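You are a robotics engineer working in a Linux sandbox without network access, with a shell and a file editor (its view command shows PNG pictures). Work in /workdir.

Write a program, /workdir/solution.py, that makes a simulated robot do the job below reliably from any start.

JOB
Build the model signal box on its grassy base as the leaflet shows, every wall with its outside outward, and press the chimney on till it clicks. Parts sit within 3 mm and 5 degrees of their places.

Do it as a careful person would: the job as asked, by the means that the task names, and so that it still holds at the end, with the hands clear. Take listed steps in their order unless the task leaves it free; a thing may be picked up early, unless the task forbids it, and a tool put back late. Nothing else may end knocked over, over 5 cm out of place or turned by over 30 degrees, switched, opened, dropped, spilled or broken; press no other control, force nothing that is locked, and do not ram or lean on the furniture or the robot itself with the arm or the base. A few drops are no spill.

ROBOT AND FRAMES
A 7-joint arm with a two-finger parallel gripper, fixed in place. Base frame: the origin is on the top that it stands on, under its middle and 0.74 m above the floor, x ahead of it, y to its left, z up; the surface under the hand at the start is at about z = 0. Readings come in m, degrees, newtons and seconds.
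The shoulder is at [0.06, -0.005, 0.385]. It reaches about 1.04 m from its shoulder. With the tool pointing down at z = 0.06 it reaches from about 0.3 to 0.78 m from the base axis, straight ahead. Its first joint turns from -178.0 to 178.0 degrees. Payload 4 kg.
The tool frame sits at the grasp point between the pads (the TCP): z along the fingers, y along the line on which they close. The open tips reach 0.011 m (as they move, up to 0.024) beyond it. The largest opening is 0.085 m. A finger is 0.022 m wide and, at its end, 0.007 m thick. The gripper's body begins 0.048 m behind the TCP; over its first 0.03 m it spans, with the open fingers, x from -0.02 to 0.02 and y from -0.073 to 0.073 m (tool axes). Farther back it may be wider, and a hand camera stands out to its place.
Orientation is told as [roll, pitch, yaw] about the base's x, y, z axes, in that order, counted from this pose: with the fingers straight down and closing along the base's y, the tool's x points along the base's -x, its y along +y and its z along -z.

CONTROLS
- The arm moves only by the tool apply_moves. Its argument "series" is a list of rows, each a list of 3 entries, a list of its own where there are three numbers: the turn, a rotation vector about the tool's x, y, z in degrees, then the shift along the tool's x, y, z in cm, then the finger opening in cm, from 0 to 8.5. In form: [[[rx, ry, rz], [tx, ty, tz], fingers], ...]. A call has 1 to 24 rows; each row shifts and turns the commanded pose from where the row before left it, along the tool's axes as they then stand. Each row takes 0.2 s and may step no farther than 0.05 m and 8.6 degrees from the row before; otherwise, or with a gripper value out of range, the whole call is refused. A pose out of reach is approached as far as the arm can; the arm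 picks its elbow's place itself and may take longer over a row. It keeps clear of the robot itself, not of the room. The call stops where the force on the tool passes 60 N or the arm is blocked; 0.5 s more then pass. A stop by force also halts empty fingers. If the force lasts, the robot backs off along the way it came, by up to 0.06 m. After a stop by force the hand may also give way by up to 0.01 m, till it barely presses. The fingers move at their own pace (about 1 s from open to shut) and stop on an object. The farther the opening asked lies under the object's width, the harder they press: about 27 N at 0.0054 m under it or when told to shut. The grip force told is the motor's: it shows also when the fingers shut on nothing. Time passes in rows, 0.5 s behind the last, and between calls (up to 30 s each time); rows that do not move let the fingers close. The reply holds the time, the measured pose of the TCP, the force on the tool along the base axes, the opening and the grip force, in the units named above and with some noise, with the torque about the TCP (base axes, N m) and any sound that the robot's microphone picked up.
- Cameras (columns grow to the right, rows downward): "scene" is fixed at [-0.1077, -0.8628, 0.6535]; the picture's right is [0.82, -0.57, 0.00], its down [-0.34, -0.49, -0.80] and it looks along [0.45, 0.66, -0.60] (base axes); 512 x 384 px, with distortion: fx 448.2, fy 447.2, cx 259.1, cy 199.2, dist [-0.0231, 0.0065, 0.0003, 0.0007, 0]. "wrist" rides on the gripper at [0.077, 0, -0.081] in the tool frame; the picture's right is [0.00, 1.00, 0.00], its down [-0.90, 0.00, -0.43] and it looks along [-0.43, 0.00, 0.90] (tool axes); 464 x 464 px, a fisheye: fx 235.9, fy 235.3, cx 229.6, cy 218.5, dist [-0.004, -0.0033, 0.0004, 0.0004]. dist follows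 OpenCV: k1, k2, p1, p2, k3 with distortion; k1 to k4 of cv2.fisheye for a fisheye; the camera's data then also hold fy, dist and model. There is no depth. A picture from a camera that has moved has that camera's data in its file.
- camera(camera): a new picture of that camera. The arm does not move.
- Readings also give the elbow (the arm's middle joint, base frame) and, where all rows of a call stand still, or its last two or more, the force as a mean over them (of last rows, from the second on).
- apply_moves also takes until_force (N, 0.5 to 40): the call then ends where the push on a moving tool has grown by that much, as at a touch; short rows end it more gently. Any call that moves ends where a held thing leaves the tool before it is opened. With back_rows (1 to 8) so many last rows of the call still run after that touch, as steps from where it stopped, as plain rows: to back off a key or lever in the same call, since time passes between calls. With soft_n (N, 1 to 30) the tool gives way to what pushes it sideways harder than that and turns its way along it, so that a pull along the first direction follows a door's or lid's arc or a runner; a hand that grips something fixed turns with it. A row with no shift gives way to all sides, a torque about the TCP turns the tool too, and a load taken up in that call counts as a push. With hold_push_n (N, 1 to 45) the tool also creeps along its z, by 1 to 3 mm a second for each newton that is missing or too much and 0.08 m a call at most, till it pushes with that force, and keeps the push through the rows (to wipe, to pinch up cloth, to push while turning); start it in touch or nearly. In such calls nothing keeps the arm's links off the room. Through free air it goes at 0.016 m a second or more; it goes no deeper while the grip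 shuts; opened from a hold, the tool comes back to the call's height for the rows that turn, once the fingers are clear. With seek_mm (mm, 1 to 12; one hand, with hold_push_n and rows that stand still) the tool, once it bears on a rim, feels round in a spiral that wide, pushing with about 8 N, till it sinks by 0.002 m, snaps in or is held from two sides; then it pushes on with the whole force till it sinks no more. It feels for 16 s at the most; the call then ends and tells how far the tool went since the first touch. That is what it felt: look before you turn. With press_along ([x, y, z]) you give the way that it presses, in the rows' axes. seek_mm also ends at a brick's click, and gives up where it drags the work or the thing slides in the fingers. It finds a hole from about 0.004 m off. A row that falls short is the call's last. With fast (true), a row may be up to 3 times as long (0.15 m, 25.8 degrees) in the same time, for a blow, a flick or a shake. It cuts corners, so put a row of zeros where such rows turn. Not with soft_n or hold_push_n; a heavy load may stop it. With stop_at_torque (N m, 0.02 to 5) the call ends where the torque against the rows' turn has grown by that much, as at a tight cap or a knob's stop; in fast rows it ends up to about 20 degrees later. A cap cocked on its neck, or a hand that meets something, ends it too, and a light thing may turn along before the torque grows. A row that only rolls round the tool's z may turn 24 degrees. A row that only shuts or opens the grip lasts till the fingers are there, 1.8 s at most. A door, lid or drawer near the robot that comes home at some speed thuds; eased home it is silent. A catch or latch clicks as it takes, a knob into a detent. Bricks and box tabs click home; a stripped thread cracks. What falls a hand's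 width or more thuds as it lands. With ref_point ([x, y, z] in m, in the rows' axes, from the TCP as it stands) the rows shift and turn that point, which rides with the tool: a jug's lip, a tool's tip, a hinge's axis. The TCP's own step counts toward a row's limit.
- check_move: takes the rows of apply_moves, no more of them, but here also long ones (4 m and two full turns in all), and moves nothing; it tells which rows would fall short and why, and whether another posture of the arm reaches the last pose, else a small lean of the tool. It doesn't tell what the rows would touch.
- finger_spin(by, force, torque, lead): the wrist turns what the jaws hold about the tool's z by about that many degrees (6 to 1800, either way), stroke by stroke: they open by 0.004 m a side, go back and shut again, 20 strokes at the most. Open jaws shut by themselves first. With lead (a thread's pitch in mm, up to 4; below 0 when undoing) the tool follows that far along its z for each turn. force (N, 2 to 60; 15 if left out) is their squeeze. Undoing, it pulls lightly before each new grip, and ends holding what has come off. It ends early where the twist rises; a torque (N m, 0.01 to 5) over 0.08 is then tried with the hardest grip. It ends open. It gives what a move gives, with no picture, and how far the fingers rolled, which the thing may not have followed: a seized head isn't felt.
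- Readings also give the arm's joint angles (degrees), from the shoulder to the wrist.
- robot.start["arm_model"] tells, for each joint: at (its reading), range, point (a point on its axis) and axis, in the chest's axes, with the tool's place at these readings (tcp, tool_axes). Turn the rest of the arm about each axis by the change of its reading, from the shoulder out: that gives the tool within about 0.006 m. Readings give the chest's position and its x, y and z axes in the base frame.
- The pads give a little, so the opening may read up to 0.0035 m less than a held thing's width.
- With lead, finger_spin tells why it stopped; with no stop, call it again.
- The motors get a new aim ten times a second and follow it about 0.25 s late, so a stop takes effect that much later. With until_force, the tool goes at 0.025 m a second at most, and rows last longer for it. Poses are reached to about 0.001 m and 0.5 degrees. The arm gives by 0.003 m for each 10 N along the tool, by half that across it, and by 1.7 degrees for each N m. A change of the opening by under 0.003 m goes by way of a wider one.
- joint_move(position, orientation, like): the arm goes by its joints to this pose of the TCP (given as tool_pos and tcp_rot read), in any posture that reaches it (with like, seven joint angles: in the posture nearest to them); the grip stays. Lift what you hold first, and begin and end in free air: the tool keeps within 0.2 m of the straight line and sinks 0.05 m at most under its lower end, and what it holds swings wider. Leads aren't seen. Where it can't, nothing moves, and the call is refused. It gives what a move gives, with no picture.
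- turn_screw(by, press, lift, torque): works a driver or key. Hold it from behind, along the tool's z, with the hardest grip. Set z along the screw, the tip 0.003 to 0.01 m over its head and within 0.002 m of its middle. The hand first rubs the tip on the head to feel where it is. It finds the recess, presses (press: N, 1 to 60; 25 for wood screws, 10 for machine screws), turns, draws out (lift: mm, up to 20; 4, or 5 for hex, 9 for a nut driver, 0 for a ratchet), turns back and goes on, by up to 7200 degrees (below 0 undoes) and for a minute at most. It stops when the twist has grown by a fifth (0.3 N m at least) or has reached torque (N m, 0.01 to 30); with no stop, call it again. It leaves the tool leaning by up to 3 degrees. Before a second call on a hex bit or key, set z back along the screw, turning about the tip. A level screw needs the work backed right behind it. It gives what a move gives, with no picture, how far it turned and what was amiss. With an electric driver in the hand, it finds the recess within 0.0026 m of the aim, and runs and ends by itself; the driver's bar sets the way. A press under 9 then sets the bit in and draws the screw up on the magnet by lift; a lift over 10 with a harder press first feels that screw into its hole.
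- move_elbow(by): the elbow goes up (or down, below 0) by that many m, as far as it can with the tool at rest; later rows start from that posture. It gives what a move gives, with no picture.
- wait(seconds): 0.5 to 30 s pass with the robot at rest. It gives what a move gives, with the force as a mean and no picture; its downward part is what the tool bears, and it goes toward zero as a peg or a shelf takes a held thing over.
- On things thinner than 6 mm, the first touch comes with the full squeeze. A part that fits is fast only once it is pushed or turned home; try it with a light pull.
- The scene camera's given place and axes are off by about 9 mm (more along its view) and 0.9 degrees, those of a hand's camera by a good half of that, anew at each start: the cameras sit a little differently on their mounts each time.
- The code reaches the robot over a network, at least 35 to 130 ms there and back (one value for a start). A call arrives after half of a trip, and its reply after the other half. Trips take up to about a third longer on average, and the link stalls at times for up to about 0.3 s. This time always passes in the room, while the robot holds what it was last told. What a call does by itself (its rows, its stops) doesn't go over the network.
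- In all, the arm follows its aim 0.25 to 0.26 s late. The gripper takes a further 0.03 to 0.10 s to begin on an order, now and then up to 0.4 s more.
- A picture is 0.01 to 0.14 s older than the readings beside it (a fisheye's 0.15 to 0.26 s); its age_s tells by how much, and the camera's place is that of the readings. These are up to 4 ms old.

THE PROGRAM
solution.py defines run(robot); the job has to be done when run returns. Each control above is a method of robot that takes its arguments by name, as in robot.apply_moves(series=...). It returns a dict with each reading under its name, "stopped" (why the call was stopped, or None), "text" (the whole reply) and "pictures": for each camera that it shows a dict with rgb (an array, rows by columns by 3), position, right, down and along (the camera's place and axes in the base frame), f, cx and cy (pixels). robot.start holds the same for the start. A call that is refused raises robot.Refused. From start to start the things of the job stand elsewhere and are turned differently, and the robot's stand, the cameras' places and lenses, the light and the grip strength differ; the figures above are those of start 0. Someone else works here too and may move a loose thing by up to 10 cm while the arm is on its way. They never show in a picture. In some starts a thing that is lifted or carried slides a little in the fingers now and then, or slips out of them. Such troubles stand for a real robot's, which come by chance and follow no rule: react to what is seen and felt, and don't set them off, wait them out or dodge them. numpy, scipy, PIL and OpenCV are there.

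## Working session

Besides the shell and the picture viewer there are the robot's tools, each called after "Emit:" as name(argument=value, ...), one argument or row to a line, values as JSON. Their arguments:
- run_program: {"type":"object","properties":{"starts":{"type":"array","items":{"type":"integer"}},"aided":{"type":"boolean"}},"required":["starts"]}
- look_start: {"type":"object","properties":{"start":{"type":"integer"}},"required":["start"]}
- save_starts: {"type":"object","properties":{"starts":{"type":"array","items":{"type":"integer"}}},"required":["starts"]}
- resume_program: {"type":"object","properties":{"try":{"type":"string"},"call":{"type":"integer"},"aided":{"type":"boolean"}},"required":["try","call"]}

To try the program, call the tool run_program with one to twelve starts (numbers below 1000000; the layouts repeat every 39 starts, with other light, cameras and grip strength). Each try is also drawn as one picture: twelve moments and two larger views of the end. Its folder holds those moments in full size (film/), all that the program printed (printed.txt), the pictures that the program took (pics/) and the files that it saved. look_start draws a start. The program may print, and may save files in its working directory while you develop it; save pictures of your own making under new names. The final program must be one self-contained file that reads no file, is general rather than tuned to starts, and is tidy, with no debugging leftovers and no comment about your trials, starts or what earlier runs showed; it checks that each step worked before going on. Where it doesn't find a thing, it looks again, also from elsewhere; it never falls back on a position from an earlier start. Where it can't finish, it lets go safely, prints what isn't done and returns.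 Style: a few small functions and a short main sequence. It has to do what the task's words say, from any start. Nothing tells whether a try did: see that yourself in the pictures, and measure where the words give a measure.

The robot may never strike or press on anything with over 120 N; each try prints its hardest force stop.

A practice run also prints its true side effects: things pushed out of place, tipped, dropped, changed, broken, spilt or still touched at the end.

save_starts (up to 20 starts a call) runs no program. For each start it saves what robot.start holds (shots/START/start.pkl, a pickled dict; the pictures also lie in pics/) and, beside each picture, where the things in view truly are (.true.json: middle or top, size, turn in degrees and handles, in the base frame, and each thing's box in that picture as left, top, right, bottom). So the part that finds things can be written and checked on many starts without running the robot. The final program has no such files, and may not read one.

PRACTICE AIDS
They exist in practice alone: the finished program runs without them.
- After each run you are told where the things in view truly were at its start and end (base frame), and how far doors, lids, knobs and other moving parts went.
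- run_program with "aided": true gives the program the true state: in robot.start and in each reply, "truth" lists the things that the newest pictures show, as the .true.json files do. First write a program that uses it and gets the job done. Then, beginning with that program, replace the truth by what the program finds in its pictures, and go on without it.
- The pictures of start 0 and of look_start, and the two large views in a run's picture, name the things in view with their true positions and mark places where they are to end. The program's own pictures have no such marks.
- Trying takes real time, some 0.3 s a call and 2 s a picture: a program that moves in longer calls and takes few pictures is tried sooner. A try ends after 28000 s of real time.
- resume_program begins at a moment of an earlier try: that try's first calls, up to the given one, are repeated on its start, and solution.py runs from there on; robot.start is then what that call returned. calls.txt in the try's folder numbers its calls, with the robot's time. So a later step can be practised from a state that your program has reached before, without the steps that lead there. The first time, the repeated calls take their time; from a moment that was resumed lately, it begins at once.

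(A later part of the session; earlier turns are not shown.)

```bash
cd /workdir && cat src/30_view.py src/32_colour.py src/35_edges.py
```

```text
# ---------------------------------------------------------------- pictures

class View:
    """A picture of the hand camera. Its place is the tool's place times the mount, which all views share."""
    mount = np.eye(4)

    def __init__(self, picture, tool, opening):
        self.rgb, self.tool, self.opening = picture['rgb'], tool, opening
        self.focal = np.array([picture['f'], picture['fy']])
        self.centre = np.array([picture['cx'], picture['cy']])
        self.bend = np.r_[picture['dist'][::-1], 1]

    @property
    def camera(self):
        return self.tool @ View.mount

    def lens(self, points):
        """Pixels of points that are given in the camera's frame."""
        off = np.hypot(points[..., 0], points[..., 1]) + 1e-6
        angle = np.arctan2(off, points[..., 2])
        return points[..., :2] * (angle * np.polyval(self.bend, angle ** 2) / off)[..., None] * self.focal + self.centre

    def project(self, points):
        return self.lens(moved(inv(self.camera), points))

    def rays(self, pixels):
        """Directions, in the base frame, in which these pixels look."""
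        flat = (pixels - self.centre) / self.focal
        angle = bent = norm(flat, axis=-1, keepdims=True) + 1e-9
        for _ in range(3):
            angle = bent / np.polyval(self.bend, angle ** 2)
        return np.concatenate([flat / bent * np.sin(angle), np.cos(angle)], -1) @ self.camera[:3, :3].T

    def shows(self, pixels):
        """Which pixels lie in the picture and in its lit circle."""
        size = np.array(self.rgb.shape[1::-1])
        return ((pixels > 2) & (pixels < size - 3)).all(-1) & (norm(pixels - self.centre, axis=-1) < 1.02 * self.focal[0])

    def trace(self, pixels, things):
        """Depth, colour and face normal of what these pixels should show of the things, the fingers and the table."""
        eye, rays = self.camera[:3, 3], self.rays(pixels)
        depth = eye[2] / np.maximum(-rays[:, 2], 1e-3)
        colour, normal = np.zeros(len(rays), int), np.tile([0., 0, 1], (len(rays), 1))
        for shape, T in [*things, (hand(self.opening), self.tool)]:
            offset = moved(T, shape.middle[None])[0] - eye
            near = np.flatnonzero((rays @ offset > np.sqrt(max(offset @ offset - shape.radius ** 2, 0)))
                                  | (norm(offset) < shape.radius))
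            if len(near):
                d, face = shape.cast(moved(inv(T), eye[None])[0], rays[near] @ T[:3, :3])
                hit = d < depth[near]
                near, face = near[hit], face[hit]
                depth[near], colour[near], normal[near] = d[hit], shape.colours[face], shape.planes[face, :3] @ T[:3, :3].T
        return depth, colour, normal


TONES = np.array([[1 / 3, 1, 0], [1 / 3, -1, -1], [1 / 3, 0, 1]])


def likelihood(tones, colour):
    *numbers, light, hue = COLOURS[COLOUR_NAMES[colour]]
    root = np.linalg.cholesky(np.outer(numbers[3:], numbers[3:]) + np.diag([light, hue, hue]) ** 2)
    off = np.float32(inv(root)) @ np.float32(tones - numbers[:3]).T
    return np.maximum(-3.5 * np.log1p((off ** 2).sum(0) / 4) - np.log(np.diag(root)).sum(), -1)


def lattice(low, high, step):
    return np.stack(np.meshgrid(*(np.arange(a, b, step) for a, b in zip(low, high))), -1).astype(np.float32)


class Evidence:
    """How much better the pixels of a view fit a shape's colours than they fit the things that are known."""

    def __init__(self, view, shape, things, around=None):
        self.view, self.shape = view, shape
        size = np.array(view.rgb.shape[1::-1])
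        self.low, high = np.zeros(2), size
        if around is not None:
            pixels = view.project(around)
            self.low, high = np.clip(pixels.min(0), 0, size - 8).round(), np.clip(pixels.max(0), 8, size)
        self.step = max(1, np.sqrt(np.prod(high - self.low)) / 230)
        self.pixels = lattice(self.low, high, self.step)
        flat, grid = self.pixels.reshape(-1, 2), self.pixels.shape[:2]
        self.rays = view.rays(flat)
        self.depth, colour, normal = view.trace(flat, things)
        rgb = cv2.remap(cv2.GaussianBlur(view.rgb.astype(np.float32), (0, 0), .4 * self.step), self.pixels, None, cv2.INTER_LINEAR)
        tones = np.log(rgb.reshape(-1, 3) / self.white(things) + .05) @ TONES

        def near(mask, width):
            return cv2.dilate(np.uint8(mask).reshape(grid), np.ones((width, width))).ravel() > 0

        fits = np.array([likelihood(tones, k) for k in range(len(COLOURS))])
        doubt = np.array([np.where(near(colour == k, 3), 0, 4.) for k in range(len(COLOURS))])
        doubt[BLACK, near((normal[:, 2] < .5) & (colour != HAND), 5)] *= .25
        gain = np.clip(fits - (fits - doubt).max(0), -3, 4 * ~near((colour == PAPER) | (colour == HAND), 5))
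        blurred = np.array([cv2.dilate(g.reshape(grid), np.ones((3, 3))).ravel() - 4.5 for g in gain])
        self.gain = np.float32(np.maximum(gain, blurred) * view.shows(flat) * (fits.max(0) > -1))

    def white(self, things):
        """The table top's colour in this picture: the commonest greyish hue where bare table should be."""
        view = self.view
        pixels = lattice((0, 0), view.rgb.shape[1::-1], 8).reshape(-1, 2)
        depth, colour, _ = view.trace(pixels, things)
        bare = (colour == 0) & view.shows(pixels)
        points = (view.camera[:3, 3] + view.rays(pixels) * depth[:, None])[bare]
        rgb = cv2.blur(view.rgb, (3, 3))[tuple(pixels[bare].astype(int).T[::-1])] + 1.
        hue = (np.log(rgb) @ TONES)[:, 1:]
        alike = norm(hue[:, None] - hue[::5], axis=2) < .025
        votes = np.where(norm(points, axis=1) < 550, 1, .1) * (norm(hue - (.06, -.14), axis=1) < .12) @ alike
        return np.median(rgb[alike[:, votes.argmax()]], 0)

    def rough(self, poses, count):
        """The gain of many poses at once, from some points on the shape's faces."""
        every = int(len(self.shape.points) / count) + 1
        face, area = self.shape.face[::every], self.shape.area[::every] * every
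        seen = (inv(self.view.camera) @ poses).astype(np.float32)
        points = moved(seen, self.shape.points[::every].astype(np.float32))
        far = norm(points, axis=2)
        height = inv(seen)[:, :, 3] @ self.shape.planes[face].T
        x, y = np.moveaxis(((self.view.lens(points) - self.low) / self.step + .5).astype(int), 2, 0)
        rows, columns = self.pixels.shape[:2]
        inside = (x >= 0) & (x < columns) & (y >= 0) & (y < rows)
        at = (y * columns + x) * inside
        weight = area * np.maximum(height, 0) / far ** 3 * (inside & (far < self.depth[at] + 8))
        return (self.gain[self.shape.colours[face], at] * weight).sum(1) * self.view.focal.prod()

    def exact(self, T):
        """The gain of one pose and the number of pixels that show it."""
        pixels = self.view.project(moved(T, self.shape.corners))
        flat = self.pixels.reshape(-1, 2)
        at = np.flatnonzero(((flat > pixels.min(0) - 8) & (flat < pixels.max(0) + 8)).all(1) & self.view.shows(flat))
        depth, face = self.shape.cast(moved(inv(T), self.view.camera[None, :3, 3])[0], self.rays[at] @ T[:3, :3])
        hit = depth < self.depth[at] + 3
        return np.array([self.gain[self.shape.colours[face[hit]], at[hit]].sum(), hit.sum()]) * self.step ** 2

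    def spots(self, count):
        """Places on the table or on known things where much of the shape's colour lies."""
        points = self.view.camera[:3, 3] + self.rays * self.depth[:, None]
        width = self.shape.radius * self.view.focal[0] / self.view.camera[2, 3] / self.step / 2.5
        gain = self.gain[np.unique(self.shape.colours)].max(0).clip(0) * (norm(points, axis=1) < 1000) * (points[:, 0] > -80)
        gain = cv2.GaussianBlur(gain.reshape(self.pixels.shape[:2]) ** 2, (0, 0), width)
        peaks = np.flatnonzero((gain == cv2.dilate(gain, np.ones((7, 7)))) & (gain > .3))
        return points[peaks[np.argsort(-gain.flat[peaks])[:count]]]


def climb(evidence, poses, play, rounds):
    """Improves poses by trial and error, each by itself, within a play along and about the base's axes.
    Each round is (how many of the best to keep, trials for each, share of the play). Gives them best first."""
    random, middle = np.random.default_rng(len(poses)), evidence[0].shape.middle
    for keep, trials, share in rounds:
        poses = poses[:keep, None]
        steps = random.normal(size=(len(poses), trials, 6)) * play * share * (np.arange(trials) > 0)[:, None]
        nudges = twist(steps.reshape(-1, 6)).reshape(-1, trials, 4, 4)
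        centres = moved(poses, middle[None])
        nudges[..., :3, 3] += (centres - centres @ np.swapaxes(nudges[..., :3, :3], -1, -2))[:, :, 0]
        tried = nudges @ poses
        gain = sum(e.rough(tried.reshape(-1, 4, 4), 100 / share ** .8) for e in evidence).reshape(-1, trials)
        poses = tried[np.arange(len(tried)), gain.argmax(1)][np.argsort(-gain.max(1))]
    return poses


@functools.cache
def rests(name):
    """The ways in which a thing may lie, with its middle over the origin; upright comes first."""
    shape, ways = SHAPES[name], []
    for x, y in (0, 0), (90, 0), (-90, 0), (0, 90), (0, -90), (180, 0):
        T = pose(x=x, y=y) @ pose(-shape.middle)
        corners = moved(T, shape.corners)
        foot = corners[corners[:, 2] < corners[:, 2].min() + 1.2]
        if not ways or (shape.radius < 75 and np.ptp(foot[:, :2], axis=0).min() > .25 * np.ptp(corners[:, 2])):
            ways.append(pose((0, 0, -foot[:, 2].min())) @ T)
    return ways




def edge_marks(view, shape, T, things, reach):
    """Points on a thing's visible edges, the pixels where the picture has them, the ways across, and which were found."""
    eye = view.camera[:3, 3]
    points, along, f, g = shape.edges
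    facing = shape.planes @ inv(T) @ np.r_[eye, 1] > 0
    sharp = (shape.planes[f, :3] * shape.planes[g, :3]).sum(1) < .88
    keep = np.flatnonzero(((facing[f] != facing[g]) | (facing[f] & sharp)) & view.shows(view.project(moved(T, points))))
    keep = keep[::len(keep) // 500 + 1]
    points, pixels = points[keep], view.project(moved(T, points[keep]))
    along = view.project(moved(T, points + along[keep])) - pixels
    across = unit(along[:, ::-1]) * (1, -1)
    probes = pixels + across * np.array([-1.8, -.5, .5, 1.8])[:, None, None]
    depth, colour, normal = view.trace(probes.reshape(-1, 2), [(shape, T), *things])
    looks = np.c_[colour, normal].reshape(4, -1, 4)
    change = norm(np.diff(looks, axis=0), axis=2) > .5
    keep = (change[1] & ~change[0] & ~change[2] & (norm(along, axis=1) > .15) & (looks[:, :, 0] != HAND).all(0)
            & (depth.reshape(4, -1)[1:3].min(0) > norm(moved(T, points) - eye, axis=1) - 4))
    points, pixels, across, along = points[keep], pixels[keep], across[keep], unit(along[keep])
    if not keep.any():
        return points, pixels, across, keep[keep]
    steps = np.arange(-reach - 1, reach + 1.1, .5)
    grid = (pixels[:, None] + across[:, None] * steps[:, None]).astype(np.float32)
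    image = view.rgb.astype(np.float32)
    profile = sum(cv2.remap(image, grid + np.float32(s * along[:, None]), None, cv2.INTER_CUBIC) for s in (-1.5, 0, 1.5)) / 3
    slope = norm(profile[:, 2:] - profile[:, :-2], axis=2)
    steps = steps[2:-2]
    best = (slope[:, 1:-1] * np.exp(-(steps / reach) ** 2 / 3)).argmax(1)
    rows = np.arange(len(best))
    a, b, c = (slope[rows, best + i] for i in range(3))
    found = (b >= np.maximum(a, c)) & (b > .06 * (profile[rows, best + 2].mean(1) + 15))
    offset = steps[best] + np.clip((a - c) / (a - 2 * b + c - 1e-6), -1, 1) / 4
    return points, pixels + across * offset[:, None], across, found


def align(shape, placed, count, views, things, reaches):
    """Lays a thing's edges on those in the pictures. Its pose is a function of some numbers that are about 1 at most.
    Gives the pose and the share of its edges that were found in place."""
    def misses(v):
        T = placed(v)
        return np.concatenate([((view.project(moved(T, points[found])) - pixels[found]) * across[found]).sum(1)
                               for view, (points, pixels, across, found) in zip(views, marks)])

    v = np.zeros(count)
    for reach in reaches:
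        marks = [edge_marks(view, shape, placed(v), things, reach) for view in views]
        for _ in range(4):
            miss = misses(v)
            slopes = np.stack([misses(v + step) - miss for step in np.eye(count) / 100], 1) * 100
            weighted = slopes.T / (1 + (4 * miss / reach) ** 2)
            v -= np.linalg.solve(weighted @ slopes + np.eye(count), weighted @ miss + v)
    return placed(v), (np.abs(misses(v)) < .7).sum() / (sum(len(mark[0]) for mark in marks) + 10)


def fit_edges(shape, T, views, things, play, reaches=(3, 2, 1.5, 1.5)):
    """Refines a pose. The play says how far it may be off, along and about the thing's own axes."""
    centre = pose(shape.middle)
    return align(shape, lambda v: T @ centre @ twist(v * play) @ inv(centre), 6, views, things, reaches)


def calibrate(shape, T, views, things):
    """Sets the camera's mount so that several views agree on the pose of a thing that lies level."""
    mount = View.mount

    def placed(v):
        View.mount = mount @ twist(v[:6] * (5, 5, 5, .5, .5, .5))
        return T @ pose((5 * v[6], 5 * v[7], 0), z=2 * v[8])

    return align(shape, placed, 9, views, things, (16, 14, 12, 9, 7, 5, 3, 2, 1.5, 1.5))
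```

```bash
cd /workdir && cat src/37_find.py src/50_arm.py
```

```text
# ---------------------------------------------------------------- finding things

Sighting = collections.namedtuple('Sighting', 'pose merit colours edges')


def convincing(sighting):
    return sighting.colours > .7 and sighting.edges > .4


def evidence_near(name, T, views, things, margin=10):
    shape = SHAPES[name]
    ball = (shape.radius + margin) * unit(np.array(list(itertools.product((-1, 0, 1), repeat=3))))
    return [Evidence(view, shape, things, moved(T, shape.middle + ball)) for view in views]


def sighting(T, edges, evidence, trust=1.):
    """A pose with its merit, its gain for each pixel and the share of its edges that were found."""
    gain, area = sum(e.exact(T) for e in evidence)
    return Sighting(T, trust * gain * edges ** 2, gain / (area + 20), edges)


def rested(shape, T, things):
    """The pose in which a thing that is about at T comes to rest on the table or on other things."""
    points = moved(T, np.vstack([shape.points[shape.planes[shape.face, :3] @ T[2, :3] < -.5], shape.corners]))
    centre, support = moved(T, shape.centre[None])[0], np.zeros(len(points))
    eye = centre + (0, 0, 2000)
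    rays = unit(points - eye)
    for other, P in things:
        if norm((moved(P, other.middle[None])[0] - centre)[:2]) < other.radius + shape.radius:
            top = eye[2] + rays[:, 2] * other.cast(moved(inv(P), eye[None])[0], rays @ P[:3, :3])[0]
            support = np.where((top > support) & (top < points[:, 2] + 4), top, support)
    x, y, _ = (points - centre).T
    rise, *tilt = linprog([1, 0, 0], np.c_[x * 0 - 1, -y, x], points[:, 2] - support,
                          bounds=[(None, None), (-.2, .2), (-.2, .2)]).x
    return twist([*(centre + (0, 0, rise)), *np.degrees(tilt), 0]) @ pose(-centre) @ T


def slide(shape, T, views, things, reaches=(3, 2, 1.5), play=2):
    """Refines a pose by shifting it level and turning it about the vertical."""
    middle = moved(T, shape.middle[None])[0]
    return align(shape, lambda v: pose(middle + (play * v[0], play * v[1], 0), z=3 * v[2]) @ pose(-middle) @ T,
                 3, views, things, reaches)


def judged(T, evidence, things):
    """The better of two fits near T: one that is free, and one that rests on what is under it and is trusted more."""
    shape, views = evidence[0].shape, [e.view for e in evidence]
    free = sighting(*fit_edges(shape, T, views, things, np.array((2, 2, 2, 3, 3, 3))), evidence, .55)
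    T = free.pose
    for _ in range(2):
        T, edges = slide(shape, rested(shape, T, things), views, things)
    return max(free, sighting(T, edges, evidence), key=lambda s: s.merit)


def settle(name, T, views, things, play=6):
    """The sighting that fits these views best, among the poses near T and their look-alikes."""
    shape, evidence = SHAPES[name], evidence_near(name, T, views, things, 3 * play)
    low = max(moved(T, shape.corners)[:, 2].min(), 0)
    ground = pose((*moved(T, shape.middle[None])[0, :2], low))
    along = T[:3, np.argmax(np.ptp(shape.corners, axis=0) * (np.abs(T[2, :3]) < .7))]
    yaw = np.degrees(np.arctan2(along[1], along[0]))
    poses = np.array([ground @ pose(z=yaw + turn) @ rest for rest in rests(name) for turn in range(0, 360, 90)])
    heights = {0, 6} if low < 10 else {moved(rested(shape, poses[0], things), shape.corners)[:, 2].min()}
    tilt = min(6, 200 / shape.radius)
    rounds = [(48, 30, 1), (25, 30, .7), (12, 30, .7), (12, 30, .5), (8, 30, .5), (8, 30, .3), (5, 30, .3), (4, 30, .2), (3, 30, .1)]
    level = climb(evidence, np.vstack([pose((0, 0, z - low)) @ poses for z in heights]), np.array([play, play, 0, 0, 0, 2 * tilt]), rounds)
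    leaning = climb(evidence, np.vstack([[T], poses]), np.array([play, play, 5, tilt, tilt, 2 * tilt]), rounds)
    best = max((judged(T, evidence, things) for T in [*level, *leaning]), key=lambda s: s.merit)
    twin = judged(best.pose @ pose(shape.middle, z=180) @ pose(-shape.middle), evidence, things)
    return twin if twin.colours > best.colours and twin.edges > .8 * best.edges else best


def search(name, views, things, spots=None, shunned=()):
    """The best sighting of a thing anywhere in these views, away from the shunned places, or None."""
    shape = SHAPES[name]
    evidence = [Evidence(view, shape, things) for view in views]
    spots = spots or [spot for e in evidence for spot in e.spots(5) if all(norm(spot - point) > 30 for point in shunned)]
    turns = np.array([pose(z=yaw) @ rest for rest in rests(name) for yaw in range(0, 360, 30)])
    play = np.array([1, 1, 0, 0, 0, 0]) * (8 + shape.radius / 4) + (0, 0, 0, 0, 0, 15)
    rough = []
    while spots:
        same = norm(np.subtract(spots, spots[0]), axis=1) < 15 + shape.radius / 2
        poses = np.vstack([pose(spot) @ turns for spot in np.array(spots)[same]])
        rounds = [(400, 6, 1), (40, 12, 1), (20, 16, .6), (10, 20, .4), (6, 30, .25), (4, 30, .15), (3, 30, .08), (2, 30, .04)]
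        T = climb(evidence, poses, play, rounds)[0]
        rough.append((sum(e.exact(T)[0] for e in evidence), T))
        spots = list(np.array(spots)[~same])
    found = []
    for gain, T in sorted(rough, key=lambda pair: -pair[0])[:5]:
        log('   rough', name, gain, T[:3, 3])
        if gain > 0 and not (found and convincing(found[-1]) and found[-1].edges > .55):
            found.append(settle(name, T, views, things) if shape.radius < 120
                         else sighting(*slide(shape, T, views, things, (10, 8, 5, 3, 2), 8), evidence))
    return max(found, key=lambda s: s.merit * s.edges, default=None)


# ---------------------------------------------------------------- the arm

DOWN = pose(y=180)


class Trouble(Exception):
    """A step did not work."""


def raised(T, by):
    return pose((0, 0, by)) @ T


def lean(T):
    """How far the tool points off the vertical."""
    return np.degrees(np.arccos(np.clip(-T[..., 2, 2], -1, 1)))


def polar(T):
    """Tool poses as the wrist's bearing, radius and height, the tool's yaw from that bearing, and its tilt."""
    x, y, z = np.moveaxis(T[..., :3, 3] - WRIST * T[..., :3, 2] - SHOULDER, -1, 0)
    bearing, yaw = np.degrees(np.arctan2([y, -T[..., 1, 0] - T[..., 0, 1]], [x, T[..., 1, 1] - T[..., 0, 0]]))
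    tilt = lean(T) / (norm(T[..., :2, 2], axis=-1) + 1e-9)
    return np.array([bearing, np.hypot(x, y), z, (yaw - bearing) % 360, T[..., 1, 2] * tilt, -T[..., 0, 2] * tilt])


def from_polar(bearing, radius, z, yaw, *tilt):
    wrist = pose(SHOULDER, z=bearing) @ (radius, 0, z, 1)
    return twist([*wrist[:3], *tilt, 0]) @ pose(z=bearing + yaw) @ DOWN @ pose((0, 0, WRIST))


def reachable(T):
    """Whether the elbow and the wrist joints allow these tool poses."""
    bearing, radius, z, yaw = polar(T)[:4]
    span, turn = np.hypot(radius, z), np.radians(bearing)
    droop = np.arccos(np.clip((span ** 2 + 314.4 ** 2 - 420.8 ** 2) / (2 * 314.4 * span), -1, 1)) - np.arctan2(z, radius)
    bend = np.cos(droop) * (np.cos(turn) * T[..., 0, 2] + np.sin(turn) * T[..., 1, 2]) - np.sin(droop) * T[..., 2, 2]
    return (radius > 252) & (span < 716) & (abs(yaw - 180) < 160) & (abs(bearing) < 125) & (bend > -.26)


def line(A, B, step=45):
    """Poses along the straight line from A to B."""
    v = untwist(inv(A) @ B)
    n = int(max(norm(v[:3]) / step, norm(v[3:]) / 8)) + 1
    return [A @ twist(v * i / n) for i in range(1, n + 1)]


def swing(A, B):
    """Poses from A to B round the robot, so that the wrist stays in reach and within its turning range."""
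    a, b = polar(A), polar(B)
    for n in itertools.count(len(line(A, B))):
        path = [from_polar(*q) for q in np.linspace(a, b, n + 1)]
        if all(np.less(apart(P, Q), (48, 8.4)).all() for P, Q in zip(path, path[1:])):
            return path[1:]


def gap(points, things, least):
    """How near these points come to the things, where that is less than the given distance."""
    low, high = points.min(0) - least, points.max(0) + least
    for shape, T in things:
        bounds = moved(T, shape.bounds)
        if (bounds.max(0) > low).all() and (bounds.min(0) < high).all():
            own = (points - T[:3, 3]) @ T[:3, :3]
            own = own[(np.abs(own - shape.middle) < shape.bounds[-1] - shape.middle + max(least, 0)).all(1)]
            least = shape.distance(own).min(initial=least) if len(own) else least
    return least


def clear(T, opening, things, margin, load=(), every=2):
    """Whether the hand at T, and the points that it carries, keep this far from the things and the table."""
    fingers = hand(round(opening))
    parts = ((HAND_BODY.points[::every], margin + 4), (np.vstack([fingers.points[::every], fingers.corners, *load]), margin))
    return all(gap(points, things, room) >= room and points[:, 2].min() >= min(room, 2)
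               for points, room in ((moved(T, points), room) for points, room in parts))


class Arm:
    """Moves the tool through poses and keeps the last readings."""

    def __init__(self, robot):
        self.robot = robot
        self.note(robot.start)
        self.aim, self.opening = self.tool, min(85, self.width)
        picture = robot.start['pictures']['wrist']
        axes = Rotation.from_matrix(np.c_[picture['right'], picture['down'], picture['along']]).as_rotvec(degrees=True)
        View.mount = inv(self.tool) @ twist([*np.multiply(picture['position'], 1000), *axes])

    def note(self, reply):
        roll, pitch, yaw = reply['tcp_rot']
        self.tool = pose(np.multiply(reply['tool_pos'], 1000), z=yaw, y=pitch, x=roll) @ DOWN
        self.width, self.reply = reply['gripper_width'] * 1000, reply

    def follow(self, path, rest=0, **options):
        """Goes through the poses and rests for some rows. Tells whether nothing stopped it."""
        path = [self.aim, *path]
        path += path[-1:] * rest
        moves = [untwist(inv(A) @ B) for A, B in zip(path, path[1:])]
        rows = [[v[3:].tolist(), (v[:3] / 10).tolist(), self.opening / 10] for v in moves]
        for i in range(0, len(rows), 24):
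            self.note(self.robot.apply_moves(series=rows[i:i + 24], **options))
            self.aim = path[min(i + 24, len(rows))]
            if self.reply['stopped'] or np.greater(apart(self.aim, self.tool), (12, 5)).any():
                self.aim = self.tool
                return False
        return True

    def creep(self, T, point=(0, 0, 0), within=.35):
        """Brings the tool, and above all a point that rides with it, to a pose that is near.
        The arm rounds its aims, so they are shifted by what is missing till the tool is near enough."""
        for share in 1, 1, .7, .6, .6, .5:
            here, there = moved(np.array([self.tool, T]), np.array([point], float))[:, 0]
            turn = Rotation.from_matrix(T[:3, :3] @ self.tool[:3, :3].T).as_rotvec(degrees=True)
            turn *= norm(turn) > .42
            if norm((there - here) * (1, 1, .3)) < within and not turn.any():
                break
            aim = twist(np.r_[here + share * (there - here), share * turn]) @ pose(-here) @ self.aim
            if not self.follow(line(self.aim, aim), rest=1):
                raise Trouble('the hand met something')

    def feel(self, shift, force, step=1.):
        """Moves in small steps till the force has grown by so much. Tells whether it has."""
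        count = int(np.ceil(norm(shift) / step))
        return not self.follow([pose(np.multiply(shift, i / count)) @ self.aim for i in range(1, count + 1)], until_force=force)

    def grip(self, opening):
        self.opening = float(np.clip(opening, 0, 85))
        self.follow([], rest=1)

    def travel(self, goal, things, load=()):
        """Goes to the goal by the lowest way that is clear."""
        opening = max(self.width, self.opening)
        for height in range(0, 420, 40):
            up, over = (raised(T, max(0, height - T[2, 3])) for T in (self.aim, goal))
            path = swing(up, over)
            if all(clear(T, opening, things, 14, load, 4) for T in [up, *path]):
                break
        path = line(self.aim, up) + path + line(over, goal)
        path = [B for A, B in zip([self.aim] + path, path) if max(apart(A, B)) > .01]
        if not self.follow(path, rest=2):
            raise Trouble('the arm was stopped on its way')

    def look(self):
        return View(self.robot.camera(camera='wrist')['pictures']['wrist'], self.tool, round(max(self.width, 0)))
```

```bash
cd /workdir && cat src/60_plan.py src/70_work.py dev_common.py dev2.py
```

```text
# ---------------------------------------------------------------- planning

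# The leaflet's order. Each part has the part that takes it, its pose there, and how far above that it first meets it.
PLACES = {
    'staircase': ('base', pose((-113, 11.2, 18)), 3),
    'locking frame': ('base', pose((0, 0, 18)), 3),
    'plain short wall': ('base', pose((-65, 0, 18), z=-90), 56),
    'plain long wall': ('base', pose((0, 42, 18), z=180), 56),
    'brick door wall': ('base', pose((65, 0, 18), z=90), 56),
    'windowed wall': ('base', pose((0, -42, 18)), 56),
    'floor': ('base', pose((0, 0, 74)), 5),
    'stove': ('floor', pose((38, 18, 6)), 5),
    'lever frame': ('floor', pose((-8, -20, 6)), 3),
    'boarded door wall': ('floor', pose((-65, 0, 6), z=-90), 50),
    'long boarded wall': ('floor', pose((0, 42, 6), z=180), 50),
    'short glazed wall': ('floor', pose((65, 0, 6), z=90), 50),
    'long glazed wall': ('floor', pose((0, -42, 6)), 50),
    'roof': ('floor', pose((0, 0, 50)), 7),
    'chimney': ('roof', pose((42, 32, 25)), 6),
}
ALIKE = {'locking frame': 180, 'chimney': 90, 'stove': 15}
# Pairs of faces to hold: their turn about z, the width between them, their middle and their size.
HANDLES = {
    'staircase': [(0, 22, (19, 0, 39), (28, 30)), (90, 70, (0, 0, 3), (22, 6))],
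    'locking frame': [(0, 18.2, (0, 0, 16), (40, 20)), (90, 70, (0, 0, 13), (18, 26))],
    'lever frame': [(0, 13.8, (0, 0, 7), (40, 14)), (90, 60, (0, 0, 7), (14, 14))],
    'floor': [(0, 14, (-6, 13, 17), (36, 20))],
    'roof': [(0, 14.5, (0, 0, 40), (40, 16))],
    'stove': [(0, 16, (0, 0, 14), (6, 20))],
    'chimney': [(0, 16, (0, 0, 17), (14, 22))],
    **{name: [(0, 5, (0, 0, 2 * SHAPES[name].middle[2] - 10), (56, 20))] for name in RACK_SLOTS},
}
Move = collections.namedtuple('Move', 'start goal grasp width opening release')


def things(world, *without):
    return [(SHAPES[name], T) for name, T in world.items() if name not in without]


def alike(name, T):
    """The poses in which a part looks the same as in this one."""
    return [T @ pose(z=turn) for turn in range(0, 360, ALIKE.get(name, 360))]


def place(world, name):
    host, T, _ = PLACES[name]
    return world[host] @ T


@functools.cache
def grasps(name):
    """Tool poses in a part's frame, their widths and costs. It costs less the more of the pads lies on the faces."""
    pad = np.array([(x, 0, -z) for x in np.arange(-10, 11, 2.) for z in np.arange(1, 21, 2.)])
    found = []
    for turn, width, middle, (length, height) in HANDLES[name]:
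        for tilt, x, z in itertools.product(range(-180, 180, 6), np.linspace(-1, 1, 7) * min(length / 2 + 4, 18),
                                            np.linspace(-1, 1, 11) * (height / 2 + 3)):
            tips = pose((x, 0, z), y=180 + tilt)
            touch = moved(tips, pad)
            touch = touch[(np.abs(touch[:, 0]) <= length / 2) & (np.abs(touch[:, 2]) <= height / 2)]
            if len(touch) > 5:
                cost = 15 * np.log(90 / len(touch)) + norm(touch.mean(0)) / 2 + norm(tips[:3, 3]) / 4 + width / 3
                found += [(pose(middle, z=turn) @ tips @ pose((0, 0, -tip(width)), z=flip), width, cost) for flip in (0, 180)]
    return [np.array(column) for column in zip(*found)]


def way_out(T):
    """The steepest direction in which the open fingers slide off what is between them."""
    return unit(np.array([0, 0, 1]) - T[2, 1] * T[:3, 1])


def possible(tools):
    """A quick test of tool poses: in reach, closing about level and off the table."""
    lowest = moved(tools, np.array([(11, 0, 16), (-11, 0, 16), (-45, 0, -80), (112, 0, -80)]))[..., 2].min(-1)
    return reachable(tools) & reachable(raised(tools, 70)) & (abs(tools[..., 2, 1]) < .45) & (lowest > 0)


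def opening_for(shape, T, grasp, width, others, margin):
    """The opening with which the hand can come to a part at T in this grasp, or leave it; None if there is none."""
    tool = T @ grasp
    for opening in np.minimum(width + np.array([12, 7] if margin > 1 else [4]), 85):
        if all(clear(pose(way_out(tool) * height) @ tool, opening, others, margin) for height in (0, 12, 30, 60)):
            return opening if clear(tool, opening, [(shape, T)], 1) else None


def moves(name, start, goals, others, steepest):
    """Yields ways to take a part with one grasp to one of some poses that differ in place and yaw, the best first."""
    tools, widths, costs = grasps(name)
    starts, goals, shape = np.array(alike(name, start)), np.array(goals), SHAPES[name]
    tilt, picks = lean(goals[0] @ tools), starts[:, None] @ tools
    drops = np.zeros((len(goals), len(tools)), bool)
    drops[:, tilt < steepest] = possible(goals[:, None] @ tools[tilt < steepest])
    costs = costs + lean(picks) ** 2 / 100 + tilt ** 2 / 70 + abs(polar(picks)[3] - 160) / 60 + 30 * abs(picks[..., 2, 1])
    options = [(costs[i, j] + extra, i, j, margin) for i, j in np.argwhere(possible(picks) & drops.any(0) & (lean(picks) < 62))
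               for margin, extra in ((4, 0), (2, 8), (1, 20))]
    options.sort()
    for k in np.unique(np.geomspace(1, len(options), 4000).astype(int)) if options else ():
        _, i, j, margin = options[k - 1]
        opening = opening_for(shape, starts[i], tools[j], widths[j], others, margin)
        for goal in sorted(goals[drops[:, j]], key=lambda T: abs(polar(T @ tools[j])[3] - 150)) if opening else ():
            release = opening_for(shape, goal, tools[j], widths[j], others, max(margin, 1.5))
            if release:
                yield Move(starts[i], goal, tools[j], widths[j], opening, release)


def stopovers(world, name):
    """Places where a part can wait for a new grasp: a wall in a free slot, others on the bare table."""
    others = things(world, name, 'rack')
    if name in RACK_SLOTS:
        slots = [world['rack'] @ pose((x, y, 6), z=turn) for x, y in RACK_SLOTS.values() for turn in (0, 180)]
        return [T for T in slots if gap(moved(T, SHAPES[name].points), others, 8) == 8]
    others = things(world, name)
    ring = np.array([(0, 0, 10)] + [pose(z=a)[:3, :3] @ (SHAPES[name].radius, 0, 10) for a in range(0, 360, 30)])
    spots = [(x, y, 0) for x in range(100, 601, 40) for y in range(-680, 681, 40)
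             if 400 < np.hypot(x - SHOULDER[0], y) < 560 and gap(ring + (x, y, 0), others, 50) == 50]
    spots.sort(key=lambda spot: norm(spot - world[name][:3, 3]))
    return [pose(spot, z=yaw) for spot in spots[:12:3] for yaw in range(0, 360, 30)]


def plan(world, name, stops):
    """The first move of a way that takes a part to its place with so many stopovers, or None."""
    others, start = things(world, name), world[name]
    if not stops:
        return next(moves(name, start, alike(name, place(world, name)), others, 50 if name in RACK_SLOTS else 27), None)
    rest = max(rests(name), key=lambda T: T[2, :3] @ start[2, :3]) if stops > 1 else np.eye(4)
    waits = [T @ rest for T in stopovers(world, name)]
    for move in itertools.islice(moves(name, start, waits, others, 62), 0, 40 // stops ** 2) if waits else ():
        if plan({**world, name: move.goal}, name, stops - 1):
            return move


def viewpoint(point, distance, things, cost):
    """The cheapest tool pose from which the camera sees a point, clear of the fingers, from about this distance."""
    tools = np.array([pose(point, z=yaw) @ DOWN @ pose(y=pitch, x=roll) @ pose(-View.mount[:3, 3] - far * pose(y=-18)[:3, 2])
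                      for yaw in range(0, 360, 20) for pitch in range(-45, 46, 15) for roll in (-25, 0, 25)
                      for far in (distance, distance + 50)])
    for T in sorted(tools[reachable(tools)], key=lambda T: cost(T) + lean(T) + norm(T[:3, 3] - point) / 2):
        eye = moved(T, View.mount[None, :3, 3])[0]
        if clear(T, 85, things, 15, every=4) and gap(np.linspace(eye, point, 30)[:-8], things, 8) == 8:
            return T
    raise Trouble('there is no clear view')


# ---------------------------------------------------------------- the work

SURVEY = [from_polar(bearing, radius, 245, 90, 0, 0)
          for bearing, radius in ((-10, 400), (-50, 600), (-80, 420), (-45, 340), (25, 400), (60, 400))]


class Bench:
    """The arm, the poses of all things that are known, and the parts that are in place."""

    def __init__(self, robot):
        self.arm, self.world, self.built = Arm(robot), {'stand': np.eye(4)}, []

    def things(self, *without):
        return things(self.world, *without)

    def update(self, name, T):
        """Notes a new pose. What stands on the thing goes along."""
        change = T @ inv(self.world[name])
        for other in self.built:
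            if PLACES[other][0] == name:
                self.update(other, change @ self.world[other])
        self.world[name] = T

    def middle(self, name):
        return moved(self.world[name], SHAPES[name].middle[None])[0]

    def look_at(self, point, distance, earlier=()):
        """A picture of a point, from a place near the hand but away from those of the earlier views."""
        def cost(T):
            eye = moved(T, View.mount[None, :3, 3])[0]
            spacing = min([110] + [norm(eye - view.camera[:3, 3]) for view in earlier])
            return abs(polar(T)[3] - polar(self.arm.aim)[3]) / 3 - 2 * spacing

        self.arm.opening = 85
        self.arm.travel(viewpoint(point, distance, self.things(), cost), self.things())
        return self.arm.look()


def survey(bench):
    """Finds all things and sets the camera's mount."""
    arm, world, views = bench.arm, bench.world, []
    for T in SURVEY:
        arm.travel(T, [])
        views.append(arm.look())
    world['base'] = search('base', views, bench.things()).pose
    world['leaflet and room'] = search('leaflet and room', views, bench.things(), [(400, y, 0) for y in range(-300, 400, 100)]).pose
    close = []
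    for _ in range(4):
        close.append(bench.look_at(moved(world['base'], np.array([(0, 0, 50)]))[0], 200, close))
    world['base'], edges = calibrate(SHAPES['base'], level(world['base']), close + views, bench.things('base'))
    log('calibration', edges, untwist(View.mount))
    world['rack'] = level(search('full rack', views, bench.things()).pose)
    world.update({name: world['rack'] @ pose((x, y, 6)) for name, (x, y) in RACK_SLOTS.items()})
    for name in 'floor', 'roof', 'board', 'staircase', 'locking frame', 'lever frame', 'chimney', 'stove':
        found = search(name, views, bench.things())
        world[name] = found.pose
        log('found', name, found.colours, found.edges, untwist(found.pose))
        if name == 'board':
            world[name] = min((level(found.pose) @ pose(z=turn) for turn in (0, 180)),
                              key=lambda T: norm((T @ pose((-45, -48, 0)) - world['floor'])[:2, 3]))


def level(T):
    return pose((*T[:2, 3], 0), z=np.degrees(np.arctan2(T[1, 0], T[0, 0])))


def refine(bench, name, T, views, play):
    shape = SHAPES[name]
    evidence = [Evidence(view, shape, bench.things(name), surroundings(shape, T, 10)) for view in views]
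    return judged(T, evidence, bench.things(name), play)


def pick(bench, name):
    """Takes a part and lifts it. Gives the move, with the grasp as it came out, and whether that leads to its place."""
    arm, world, shape = bench.arm, bench.world, SHAPES[name]
    views = [bench.look_at(bench.middle(name), 130 + shape.radius / 2)]
    if name in RACK_SLOTS:
        play = (3, .7, .1, 2, .1, 1)
        found = refine(bench, name, world[name], views, play)
    else:
        play = (2, 2, 2, 3, 3, 3)
        found = grounded(shape, settle(name, world[name], views, bench.things(name)), views, bench.things(name))
    log('first look', name, found.colours, found.edges, untwist(inv(world[name]) @ found.pose))
    if found.edges < .3:
        raise Trouble('it is gone')
    world[name] = found.pose
    for stops in range(3):
        move = plan(world, name, stops)
        if move:
            break
    tool = move.start @ move.grasp
    log('plan', stops, untwist(move.grasp), [float(v) for v in move[3:]], polar(tool), polar(move.goal @ move.grasp))
    arm.opening = float(move.opening)
    arm.travel(pose(way_out(tool) * 45) @ tool, bench.things())
    views.append(arm.look())
    found = refine(bench, name, move.start, views, play)
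    if name not in RACK_SLOTS:
        found = grounded(shape, found, views, bench.things(name))
    log('second look', name, found.colours, found.edges, untwist(inv(move.start) @ found.pose))
    if found.edges < .3:
        raise Trouble('it is gone')
    world[name] = found.pose
    tool = found.pose @ move.grasp
    arm.creep(pose(way_out(tool) * 25) @ tool, within=.7)
    if arm.feel(tool[:3, 3] - arm.tool[:3, 3], 5, 4):
        raise Trouble('the fingers met something')
    arm.creep(tool, within=.6)
    arm.grip(0)
    log('gripped', arm.width, untwist(inv(tool) @ arm.tool))
    grasp = move.grasp @ twist(untwist(inv(tool) @ arm.tool) * (1, 0, 1, 0, 1, 0))
    if not arm.follow(line(arm.aim, raised(arm.aim, 15), 5) + [raised(arm.aim, 40)]):
        raise Trouble('lifting failed')
    del world[name]
    return move._replace(grasp=grasp), not stops


def put(bench, name, move, final):
    arm, world, shape = bench.arm, bench.world, SHAPES[name]
    host, _, entry = PLACES[name] if final else ('rack', None, 9) if name in RACK_SLOTS else (None, None, 0)
    goal, grasp = move.goal, move.grasp
    load = [moved(inv(grasp), shape.points[::5])]
    hover = raised(goal, entry + 14) @ grasp
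    if shape.radius > 80:
        hover = raised(hover, 15) @ pose((-100, 0, 0))
    arm.travel(hover, bench.things(), load)
    view = arm.look()
    world[name] = arm.tool @ inv(grasp)
    if host:
        found = refine(bench, host, world[host], [view], (2, 2, .1, .05, .05, 1))
        log('host', host, found.colours, found.edges, untwist(inv(world[host]) @ found.pose))
        if found.edges < .3:
            raise Trouble('the host is gone')
        goal = found.pose @ inv(world[host]) @ goal
        bench.update(host, found.pose)
    held, edges = align(shape, lambda v: arm.tool @ pose((0, 0, 15)) @ twist(v * (1, .2, .5, .2, .7, .2)) @ pose((0, 0, -15)) @ inv(grasp), 6, [view], bench.things(name), (3, 2, 1.5, 1.5))
    log('held', edges, arm.width, untwist(inv(arm.tool) @ held @ grasp))
    keep(view, bench.things(name) + [(shape, held)])
    del world[name]
    grasp = inv(held) @ arm.tool
    if shape.radius > 80:
        arm.follow(line(arm.aim, raised(goal @ grasp, entry + 25)))
    foot = inv(grasp)[:3, 3]
    for offset in [(0, 0), (0, 0), (.7, 0), (-.7, 0), (0, .7), (0, -.7), (.7, .7), (-.7, -.7), (.7, -.7), (-.7, .7)]:
        arm.creep(raised(goal @ pose((*offset, 0)) @ grasp, entry + 3), foot)
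        log('above', untwist(inv(raised(goal, entry + 3)) @ arm.tool @ inv(grasp)))
        stopped = arm.feel((0, 0, -min(entry + 6, 9)), 4) or arm.feel((0, 0, -max(entry - 7, .1)), 6, 4) or arm.feel((0, 0, -8), 4)
        off = untwist(inv(goal) @ arm.tool @ inv(grasp))
        log('down', off, arm.reply['ft_force'], arm.reply['torque'], stopped)
        if off[2] < 1.3 or (name == 'roof' and off[2] < 3):
            break
    else:
        raise Trouble('it does not go in')
    if name == 'chimney' and final:
        log(arm.reply.get('heard'))
        arm.feel((0, 0, -6), 10)
        log(arm.reply.get('heard'), arm.reply['ft_force'])
    world[name] = arm.tool @ inv(grasp)
    arm.grip(move.release)
    arm.follow(line(arm.aim, raised(arm.aim, 25), 8) + [raised(arm.aim, 55)], rest=2)
    view = arm.look()
    found = refine(bench, name, goal, [view], (1, 1, .3, .7, .3, 1))
    log('placed', found.colours, found.edges, untwist(inv(goal) @ found.pose))
    world[name] = found.pose
    keep(view, bench.things())
    if final:
        bench.built.append(name)


import pickle, time, traceback
np.set_printoptions(suppress=True,linewidth=250,precision=2)
CALLS=[0]; LAST={}
def log(*a):
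    print(f'[{CALLS[0]} v{LAST.get("view")}]',*[round(float(x),2) if isinstance(x,(float,np.floating)) else x for x in a],file=open('log.txt','a'))
class Counted:
    def __init__(self,robot): self._r=robot
    def __getattr__(self,k):
        a=getattr(self._r,k)
        if k in('start','Refused'): return a
        def f(**kw):
            CALLS[0]+=1; r=a(**kw)
            with open('replies.txt','a') as o: o.write(f'{CALLS[0]} {k} '+str({q:(v if q!='series' else (len(v),np.round(np.sum([x[1] for x in v],0)*10,2).tolist(),v[-1][2])) for q,v in kw.items()})+' -> '+str(r.get('text')).replace('\n',' | ')[:700]+'\n')
            return r
        return f
_count=itertools.count()
def look(self):
    r=self.robot.camera(camera='wrist'); p=r['pictures']['wrist']
    v=View(p,self.tool,round(max(self.width,0))); v.number=LAST['view']=next(_count)
    q={k:x for k,x in p.items() if k!='rgb'}; q['png']=cv2.imencode('.png',p['rgb'])[1]
    pickle.dump(dict(picture=q,tool=self.tool,opening=v.opening,mount=View.mount,truth=r.get('truth'),joints=self.reply['joint angles'],time=self.reply['time'],world=dict(LAST['bench'].world),built=list(LAST['bench'].built)),open(f'v{v.number:03d}.pkl','wb'))
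    return v
Arm.look=look
def keep(view,things):
    names={id(S):k for k,S in SHAPES.items()}
    pickle.dump({names[id(S)]:T for S,T in things},open(f'w{view.number:03d}.pkl','wb'))
def checkpoint(bench):
    pickle.dump(dict(world=bench.world,built=bench.built,mount=View.mount,aim=bench.arm.aim,opening=bench.arm.opening,calls=CALLS[0]),open(f'c{len(bench.built):02d}.pkl','wb'))
    log('=== checkpoint',len(bench.built),'time',bench.arm.reply['time'],'cpu',round(time.process_time()))
import sys
RESUME=None
def run(robot):
    robot=Counted(robot)
    if RESUME:
        c=pickle.load(open(RESUME,'rb')); bench=Bench.__new__(Bench); arm=bench.arm=Arm.__new__(Arm); arm.robot=robot; arm.note(robot.apply_moves(series=[[[0,0,0],[0,0,0],c['opening']/10]]))
        arm.aim,arm.opening,View.mount,bench.world,bench.built=c['aim'],c['opening'],c['mount'],c['world'],c['built']; CALLS[0]+=c['calls']; LAST['bench']=bench
    else:
        LAST['bench']=bench=Bench(robot); survey(bench)
    try:
        for name in PLACES:
            while name not in bench.built:
                checkpoint(bench); log('##',name)
                put(bench,name,*pick(bench,name))
    except Exception: traceback.print_exc(file=open('log.txt','a')); print('FAILED',name,repr(sys.exc_info()[1])); log(bench.arm.reply['text'][-300:]); robot.camera(camera='scene'); bench.arm.look()
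```

```bash
cd /workdir && cat lib.py ed.py test_plan.py; cat test_find.py; ls runs | tail -30; ls runs/013_start10 | head -50; cat runs/013_start10/log.txt 2>/dev/null| tail -20; tail -20 runs/013_start10/printed.txt
```

```text
import os; os.environ['OMP_NUM_THREADS']='1'; os.environ['OPENBLAS_NUM_THREADS']='1'
import glob,pickle,time,sys,json,re
exec(compile(''.join(open(f).read() for f in sorted(glob.glob('/workdir/src/*.py'))),'/workdir/_all.py','exec'))
open('/workdir/_all.py','w').write(''.join(open(f).read() for f in sorted(glob.glob('/workdir/src/*.py'))))
from base import load,save,grid,cat,bright,rot_of,camR,start,truth
np.set_printoptions(suppress=True,linewidth=200,precision=2)
cv2.setNumThreads(1)
def wire(view,things,im=None,z=2,col=(0,255,255)):
    im=bright(cv2.resize(view.rgb,None,fx=z,fy=z,interpolation=cv2.INTER_CUBIC)) if im is None else im
    for S,T in things:
        eye=moved(inv(T),view.camera[None,:3,3])[0]; P,tan,f,g=S.edges; up=S.planes[:,:3]@eye+S.planes[:,3]>0
        keep=(up[f]!=up[g])|(up[f]&((S.planes[f,:3]*S.planes[g,:3]).sum(1)<0.88)); P=P[keep]
        if not len(P): continue
        P=P[S.cast(eye,unit(P-eye))[0]>norm(P-eye,axis=1)-0.3]
        for u in (view.project(moved(T,P))+.5)*z-.5:
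            if np.abs(u).max()<5000: cv2.circle(im,tuple(np.round(u).astype(int)),0 if z<3 else 1,col,-1)
    return im
def loadview(f):
    d=load(f); p=dict(d['picture']); p['rgb']=cv2.imdecode(p['png'],1)
    v=View(p,d['tool'],d['opening']); v.d=d
    return v
TRUE_NAMES={'grassy kit base':'base','windowed long brick wall':'windowed wall','plain long brick wall':'plain long wall','plain short brick wall':'plain short wall','cabin floor':'floor','round stove':'stove','slate roof':'roof','brick staircase':'staircase','brick chimney':'chimney','signal box leaflet':'leaflet'}
def true_world(things):
    w={}
    for t in things:
        n=TRUE_NAMES.get(t['name'],t['name'])
        if n not in SHAPES: continue
        w[n]=pose(np.array(t['centre'])*1000,z=t['yaw'])@pose(-SHAPES[n].middle)
    return w
def crop(view,shape,T,n=300,things=None,pad=10):
    uv=view.project(moved(T,shape.corners)); lo,hi=uv.min(0)-pad,uv.max(0)+pad; z=n/(hi-lo).max(); mid=(lo+hi)/2
    A=np.array([[z,0,n/2-z*mid[0]],[0,z,n/2-z*mid[1]]]); im=bright(cv2.warpAffine(view.rgb,A,(n,n),flags=cv2.INTER_CUBIC))
    for S,T in things if things is not None else [(shape,T)]:
        eye=moved(inv(T),view.camera[None,:3,3])[0]; P,tan,f,g=S.edges; up=S.planes[:,:3]@eye+S.planes[:,3]>0
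        keep=(up[f]!=up[g])|(up[f]&((S.planes[f,:3]*S.planes[g,:3]).sum(1)<0.88)); P=P[keep]
        if not len(P): continue
        P=P[S.cast(eye,unit(P-eye))[0]>norm(P-eye,axis=1)-0.3]
        for u in view.project(moved(T,P))@A[:,:2].T+A[:,2]:
            if np.abs(u).max()<5000: cv2.circle(im,tuple(np.round(u).astype(int)),1 if z>4 else 0,(0,255,255),-1)
    return im
log=lambda *a:None
def true_of(v,name):
    for t in v.d['truth'] or []:
        if TRUE_NAMES.get(t['name'],t['name'])==name: return t
def run_view(run,s,i):
    v=loadview(f'/workdir/runs/{run:03d}_start{s}/v{i:03d}.pkl'); View.mount=v.d['mount']
    f=f'/workdir/runs/{run:03d}_start{s}/w{i:03d}.pkl'
    v.w=pickle.load(open(f,'rb')) if os.path.exists(f) else None
    return v
def label(im,t): cv2.putText(im,t,(4,14),0,.45,(255,255,0),1); return im
def sub(f,a,b):
    s=open(f).read(); assert s.count(a)==1,(f,a,s.count(a)); open(f,'w').write(s.replace(a,b))
def sub(f,a,b):
    f='/workdir/'+f; s=open(f).read(); assert s.count(a)==1,(f,a,s.count(a)); open(f,'w').write(s.replace(a,b))
def cut(f,a,b,new):
    f='/workdir/'+f; s=open(f).read(); i=s.index(a); j=s.index(b,i) if b else len(s); open(f,'w').write(s[:i]+new+s[j:])
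from lib import *
View.mount=load('runs/008_start17/v000.pkl')['mount']
SIDE=int(os.environ.get('SIDE',1))
def layout(s):
    tr={TRUE_NAMES.get(k,k):t for k,t in truth(s).items()}; W=true_world(truth(s).values()); W['base'][2,3]=0
    dy=round((W['plain long wall'][1,3]-236)/50)*50; dx=-50 if s==20 else 0
    W['rack']=W['plain long wall']@pose((68,-78,-6)); W['board']=pose((300+dx,-415+dy,0),z=-90)
    for k,(x,y) in RACK_SLOTS.items(): W[k]=W['rack']@pose((x,y,6))
    W['leaflet and room']=pose((570+dx,-120+dy,0),z=-90); W['stand']=np.eye(4)
    for k,t in tr.items():
        if k in W and t['tilt']>45:
            R=rests(k)[SIDE]; W[k]=pose((*np.array(t['centre'][:2])*1000,0),z=t['yaw'])@R
        elif k in PLACES and k not in RACK_SLOTS:
            lo=moved(W[k],SHAPES[k].corners)[:,2].min(); W[k]=raised(W[k],max(0,-lo))
    return W
if __name__=='__main__':
  for s in map(int,sys.argv[1:]):
    W=layout(s); o=f'{s}: '; t0=time.time()
    for n in PLACES:
        if n not in W: o+=f'[{n} missing] '; W[n]=place(W,n); continue
        for k in range(4):
            t=time.time()
            try:
                viewpoint(moved(W[n],SHAPES[n].middle[None])[0],140+SHAPES[n].radius/2,things(W),lambda T:0)
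                for stops in range(3):
                    m=plan(W,n,stops)
                    if m: break
                else: raise Trouble('no grasp')
                final=not stops
            except Trouble as e: o+=f'!!{n}: {e} '; W[n]=place(W,n); break
            a,b=lean(m.start@m.grasp),lean(m.goal@m.grasp); t=time.time()-t
            if not final or max(a,b)>20 or t>3 or min(m.opening,m.release)-m.width<7: o+=f"{n[:12]}{'' if final else '*'} {a:.0f}/{b:.0f} o{m.opening-m.width:.0f}/{m.release-m.width:.0f}"+(f' {t:.0f}s' if t>3 else '')+'; '
            W[n]=m.goal
            if final: break
    print(o,round(time.time()-t0),flush=True)
from lib import *
M=load('mounts8.pkl'); WW=load('worlds8.pkl'); ims=[]
for s in map(int,sys.argv[1:]):
    V=[loadview(f) for f in sorted(glob.glob(f'runs/008_start{s}/v*.pkl'))]
    View.mount=V[0].d['mount']; W={'stand':np.eye(4)}; TW=true_world(truth(s).values()); TW.update(WW[s]); TW['full rack']=TW['rack']; TW['leaflet and room']=TW['leaflet']
    order=['floor','roof','staircase','locking frame','lever frame','stove','chimney']
    if s==17: order.remove('lever frame')
    for n in ['base','leaflet and room','full rack','floor','roof','board','staircase','locking frame','lever frame','chimney','stove']:
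        t=time.time(); things=[(SHAPES[k],T) for k,T in W.items()]; S=SHAPES[n]; c=pose(S.middle); err=lambda T:untwist(inv(TW[n]@c)@T@c).round(1)
        f=search(n,V[:5],things,[(400,y,0) for y in range(-300,400,100)] if 'room' in n else None); T=f.pose
        print(s,n,round(f.colours,2),round(f.edges,2),err(T),round(time.time()-t,1),end=' | ')
        if n=='base': View.mount=M[s][0]; T=M[s][1]
        W[n]=T
        if n in order:
            vs=V[10+2*order.index(n):12+2*order.index(n)]; T,_,g,q=settle(n,T,vs,things); print(round(g,2),round(q,2),err(T),end=''); ims+=[crop(vs[0],S,T,190)]
        print('',round(time.time()-t,1))
save('a'+sys.argv[1],grid(ims,7))
002_start1
004_start0
005_start0
006_start0
007_start0
008_start17
008_start18
008_start25
008_start31
009_start0
010_start0
011_start0
012_start0
013_start1
013_start10
013_start11
013_start12
013_start2
013_start3
013_start4
013_start5
013_start6
013_start7
013_start8
013_start9
c00.pkl
c01.pkl
c02.pkl
c03.pkl
calls.txt
film
film.png
pics
printed.txt
replies.txt
solution.py
v000.pkl
v001.pkl
v002.pkl
v003.pkl
v004.pkl
v005.pkl
v006.pkl
v007.pkl
v008.pkl
v009.pkl
v010.pkl
v011.pkl
v012.pkl
v013.pkl
v014.pkl
v015.pkl
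v016.pkl
v017.pkl
v018.pkl
v019.pkl
v020.pkl
v021.pkl
v022.pkl
v023.pkl
w012.pkl
w013.pkl
w016.pkl
w017.pkl
w020.pkl
w021.pkl
[88 v21] placed 3.46 0.87 [ 0.    0.39  0.02 -0.1  -0.   -0.19]
[88 v21] === checkpoint 3 time 163.9 cpu 55
[88 v21] ## plain long wall
[90 v22] first look plain long wall 2.41 0.77 [ 0.49  0.46 -0.    0.3   0.02 -0.04]
Traceback (most recent call last):
  File "solution.py", line 1073, in run
    put(bench,name,*pick(bench,name))
                    ~~~~^^^^^^^^^^^^
  File "solution.py", line 954, in pick
    tool = move.start @ move.grasp
           ^^^^^^^^^^
AttributeError: 'NoneType' object has no attribute 'start'
[90 v22] ]
gripper_width: 0.085
gripper_force: 0.1
joint angles: [-57.9, 62.0, -56.1, 124.0, 24.5, 30.6, -54.9]
elbow: [0.2492, -0.3174, 0.5864]
joints allow a turn about the tool's z of: [210.0, -280.0]
chest position: [-0.0001, 0.0001, 0.3848]
chest axes: [[1.0, 0.0, 0.0], [0.0, 1.0, 0.0], [0.0, 0.0, 1.0]]
```

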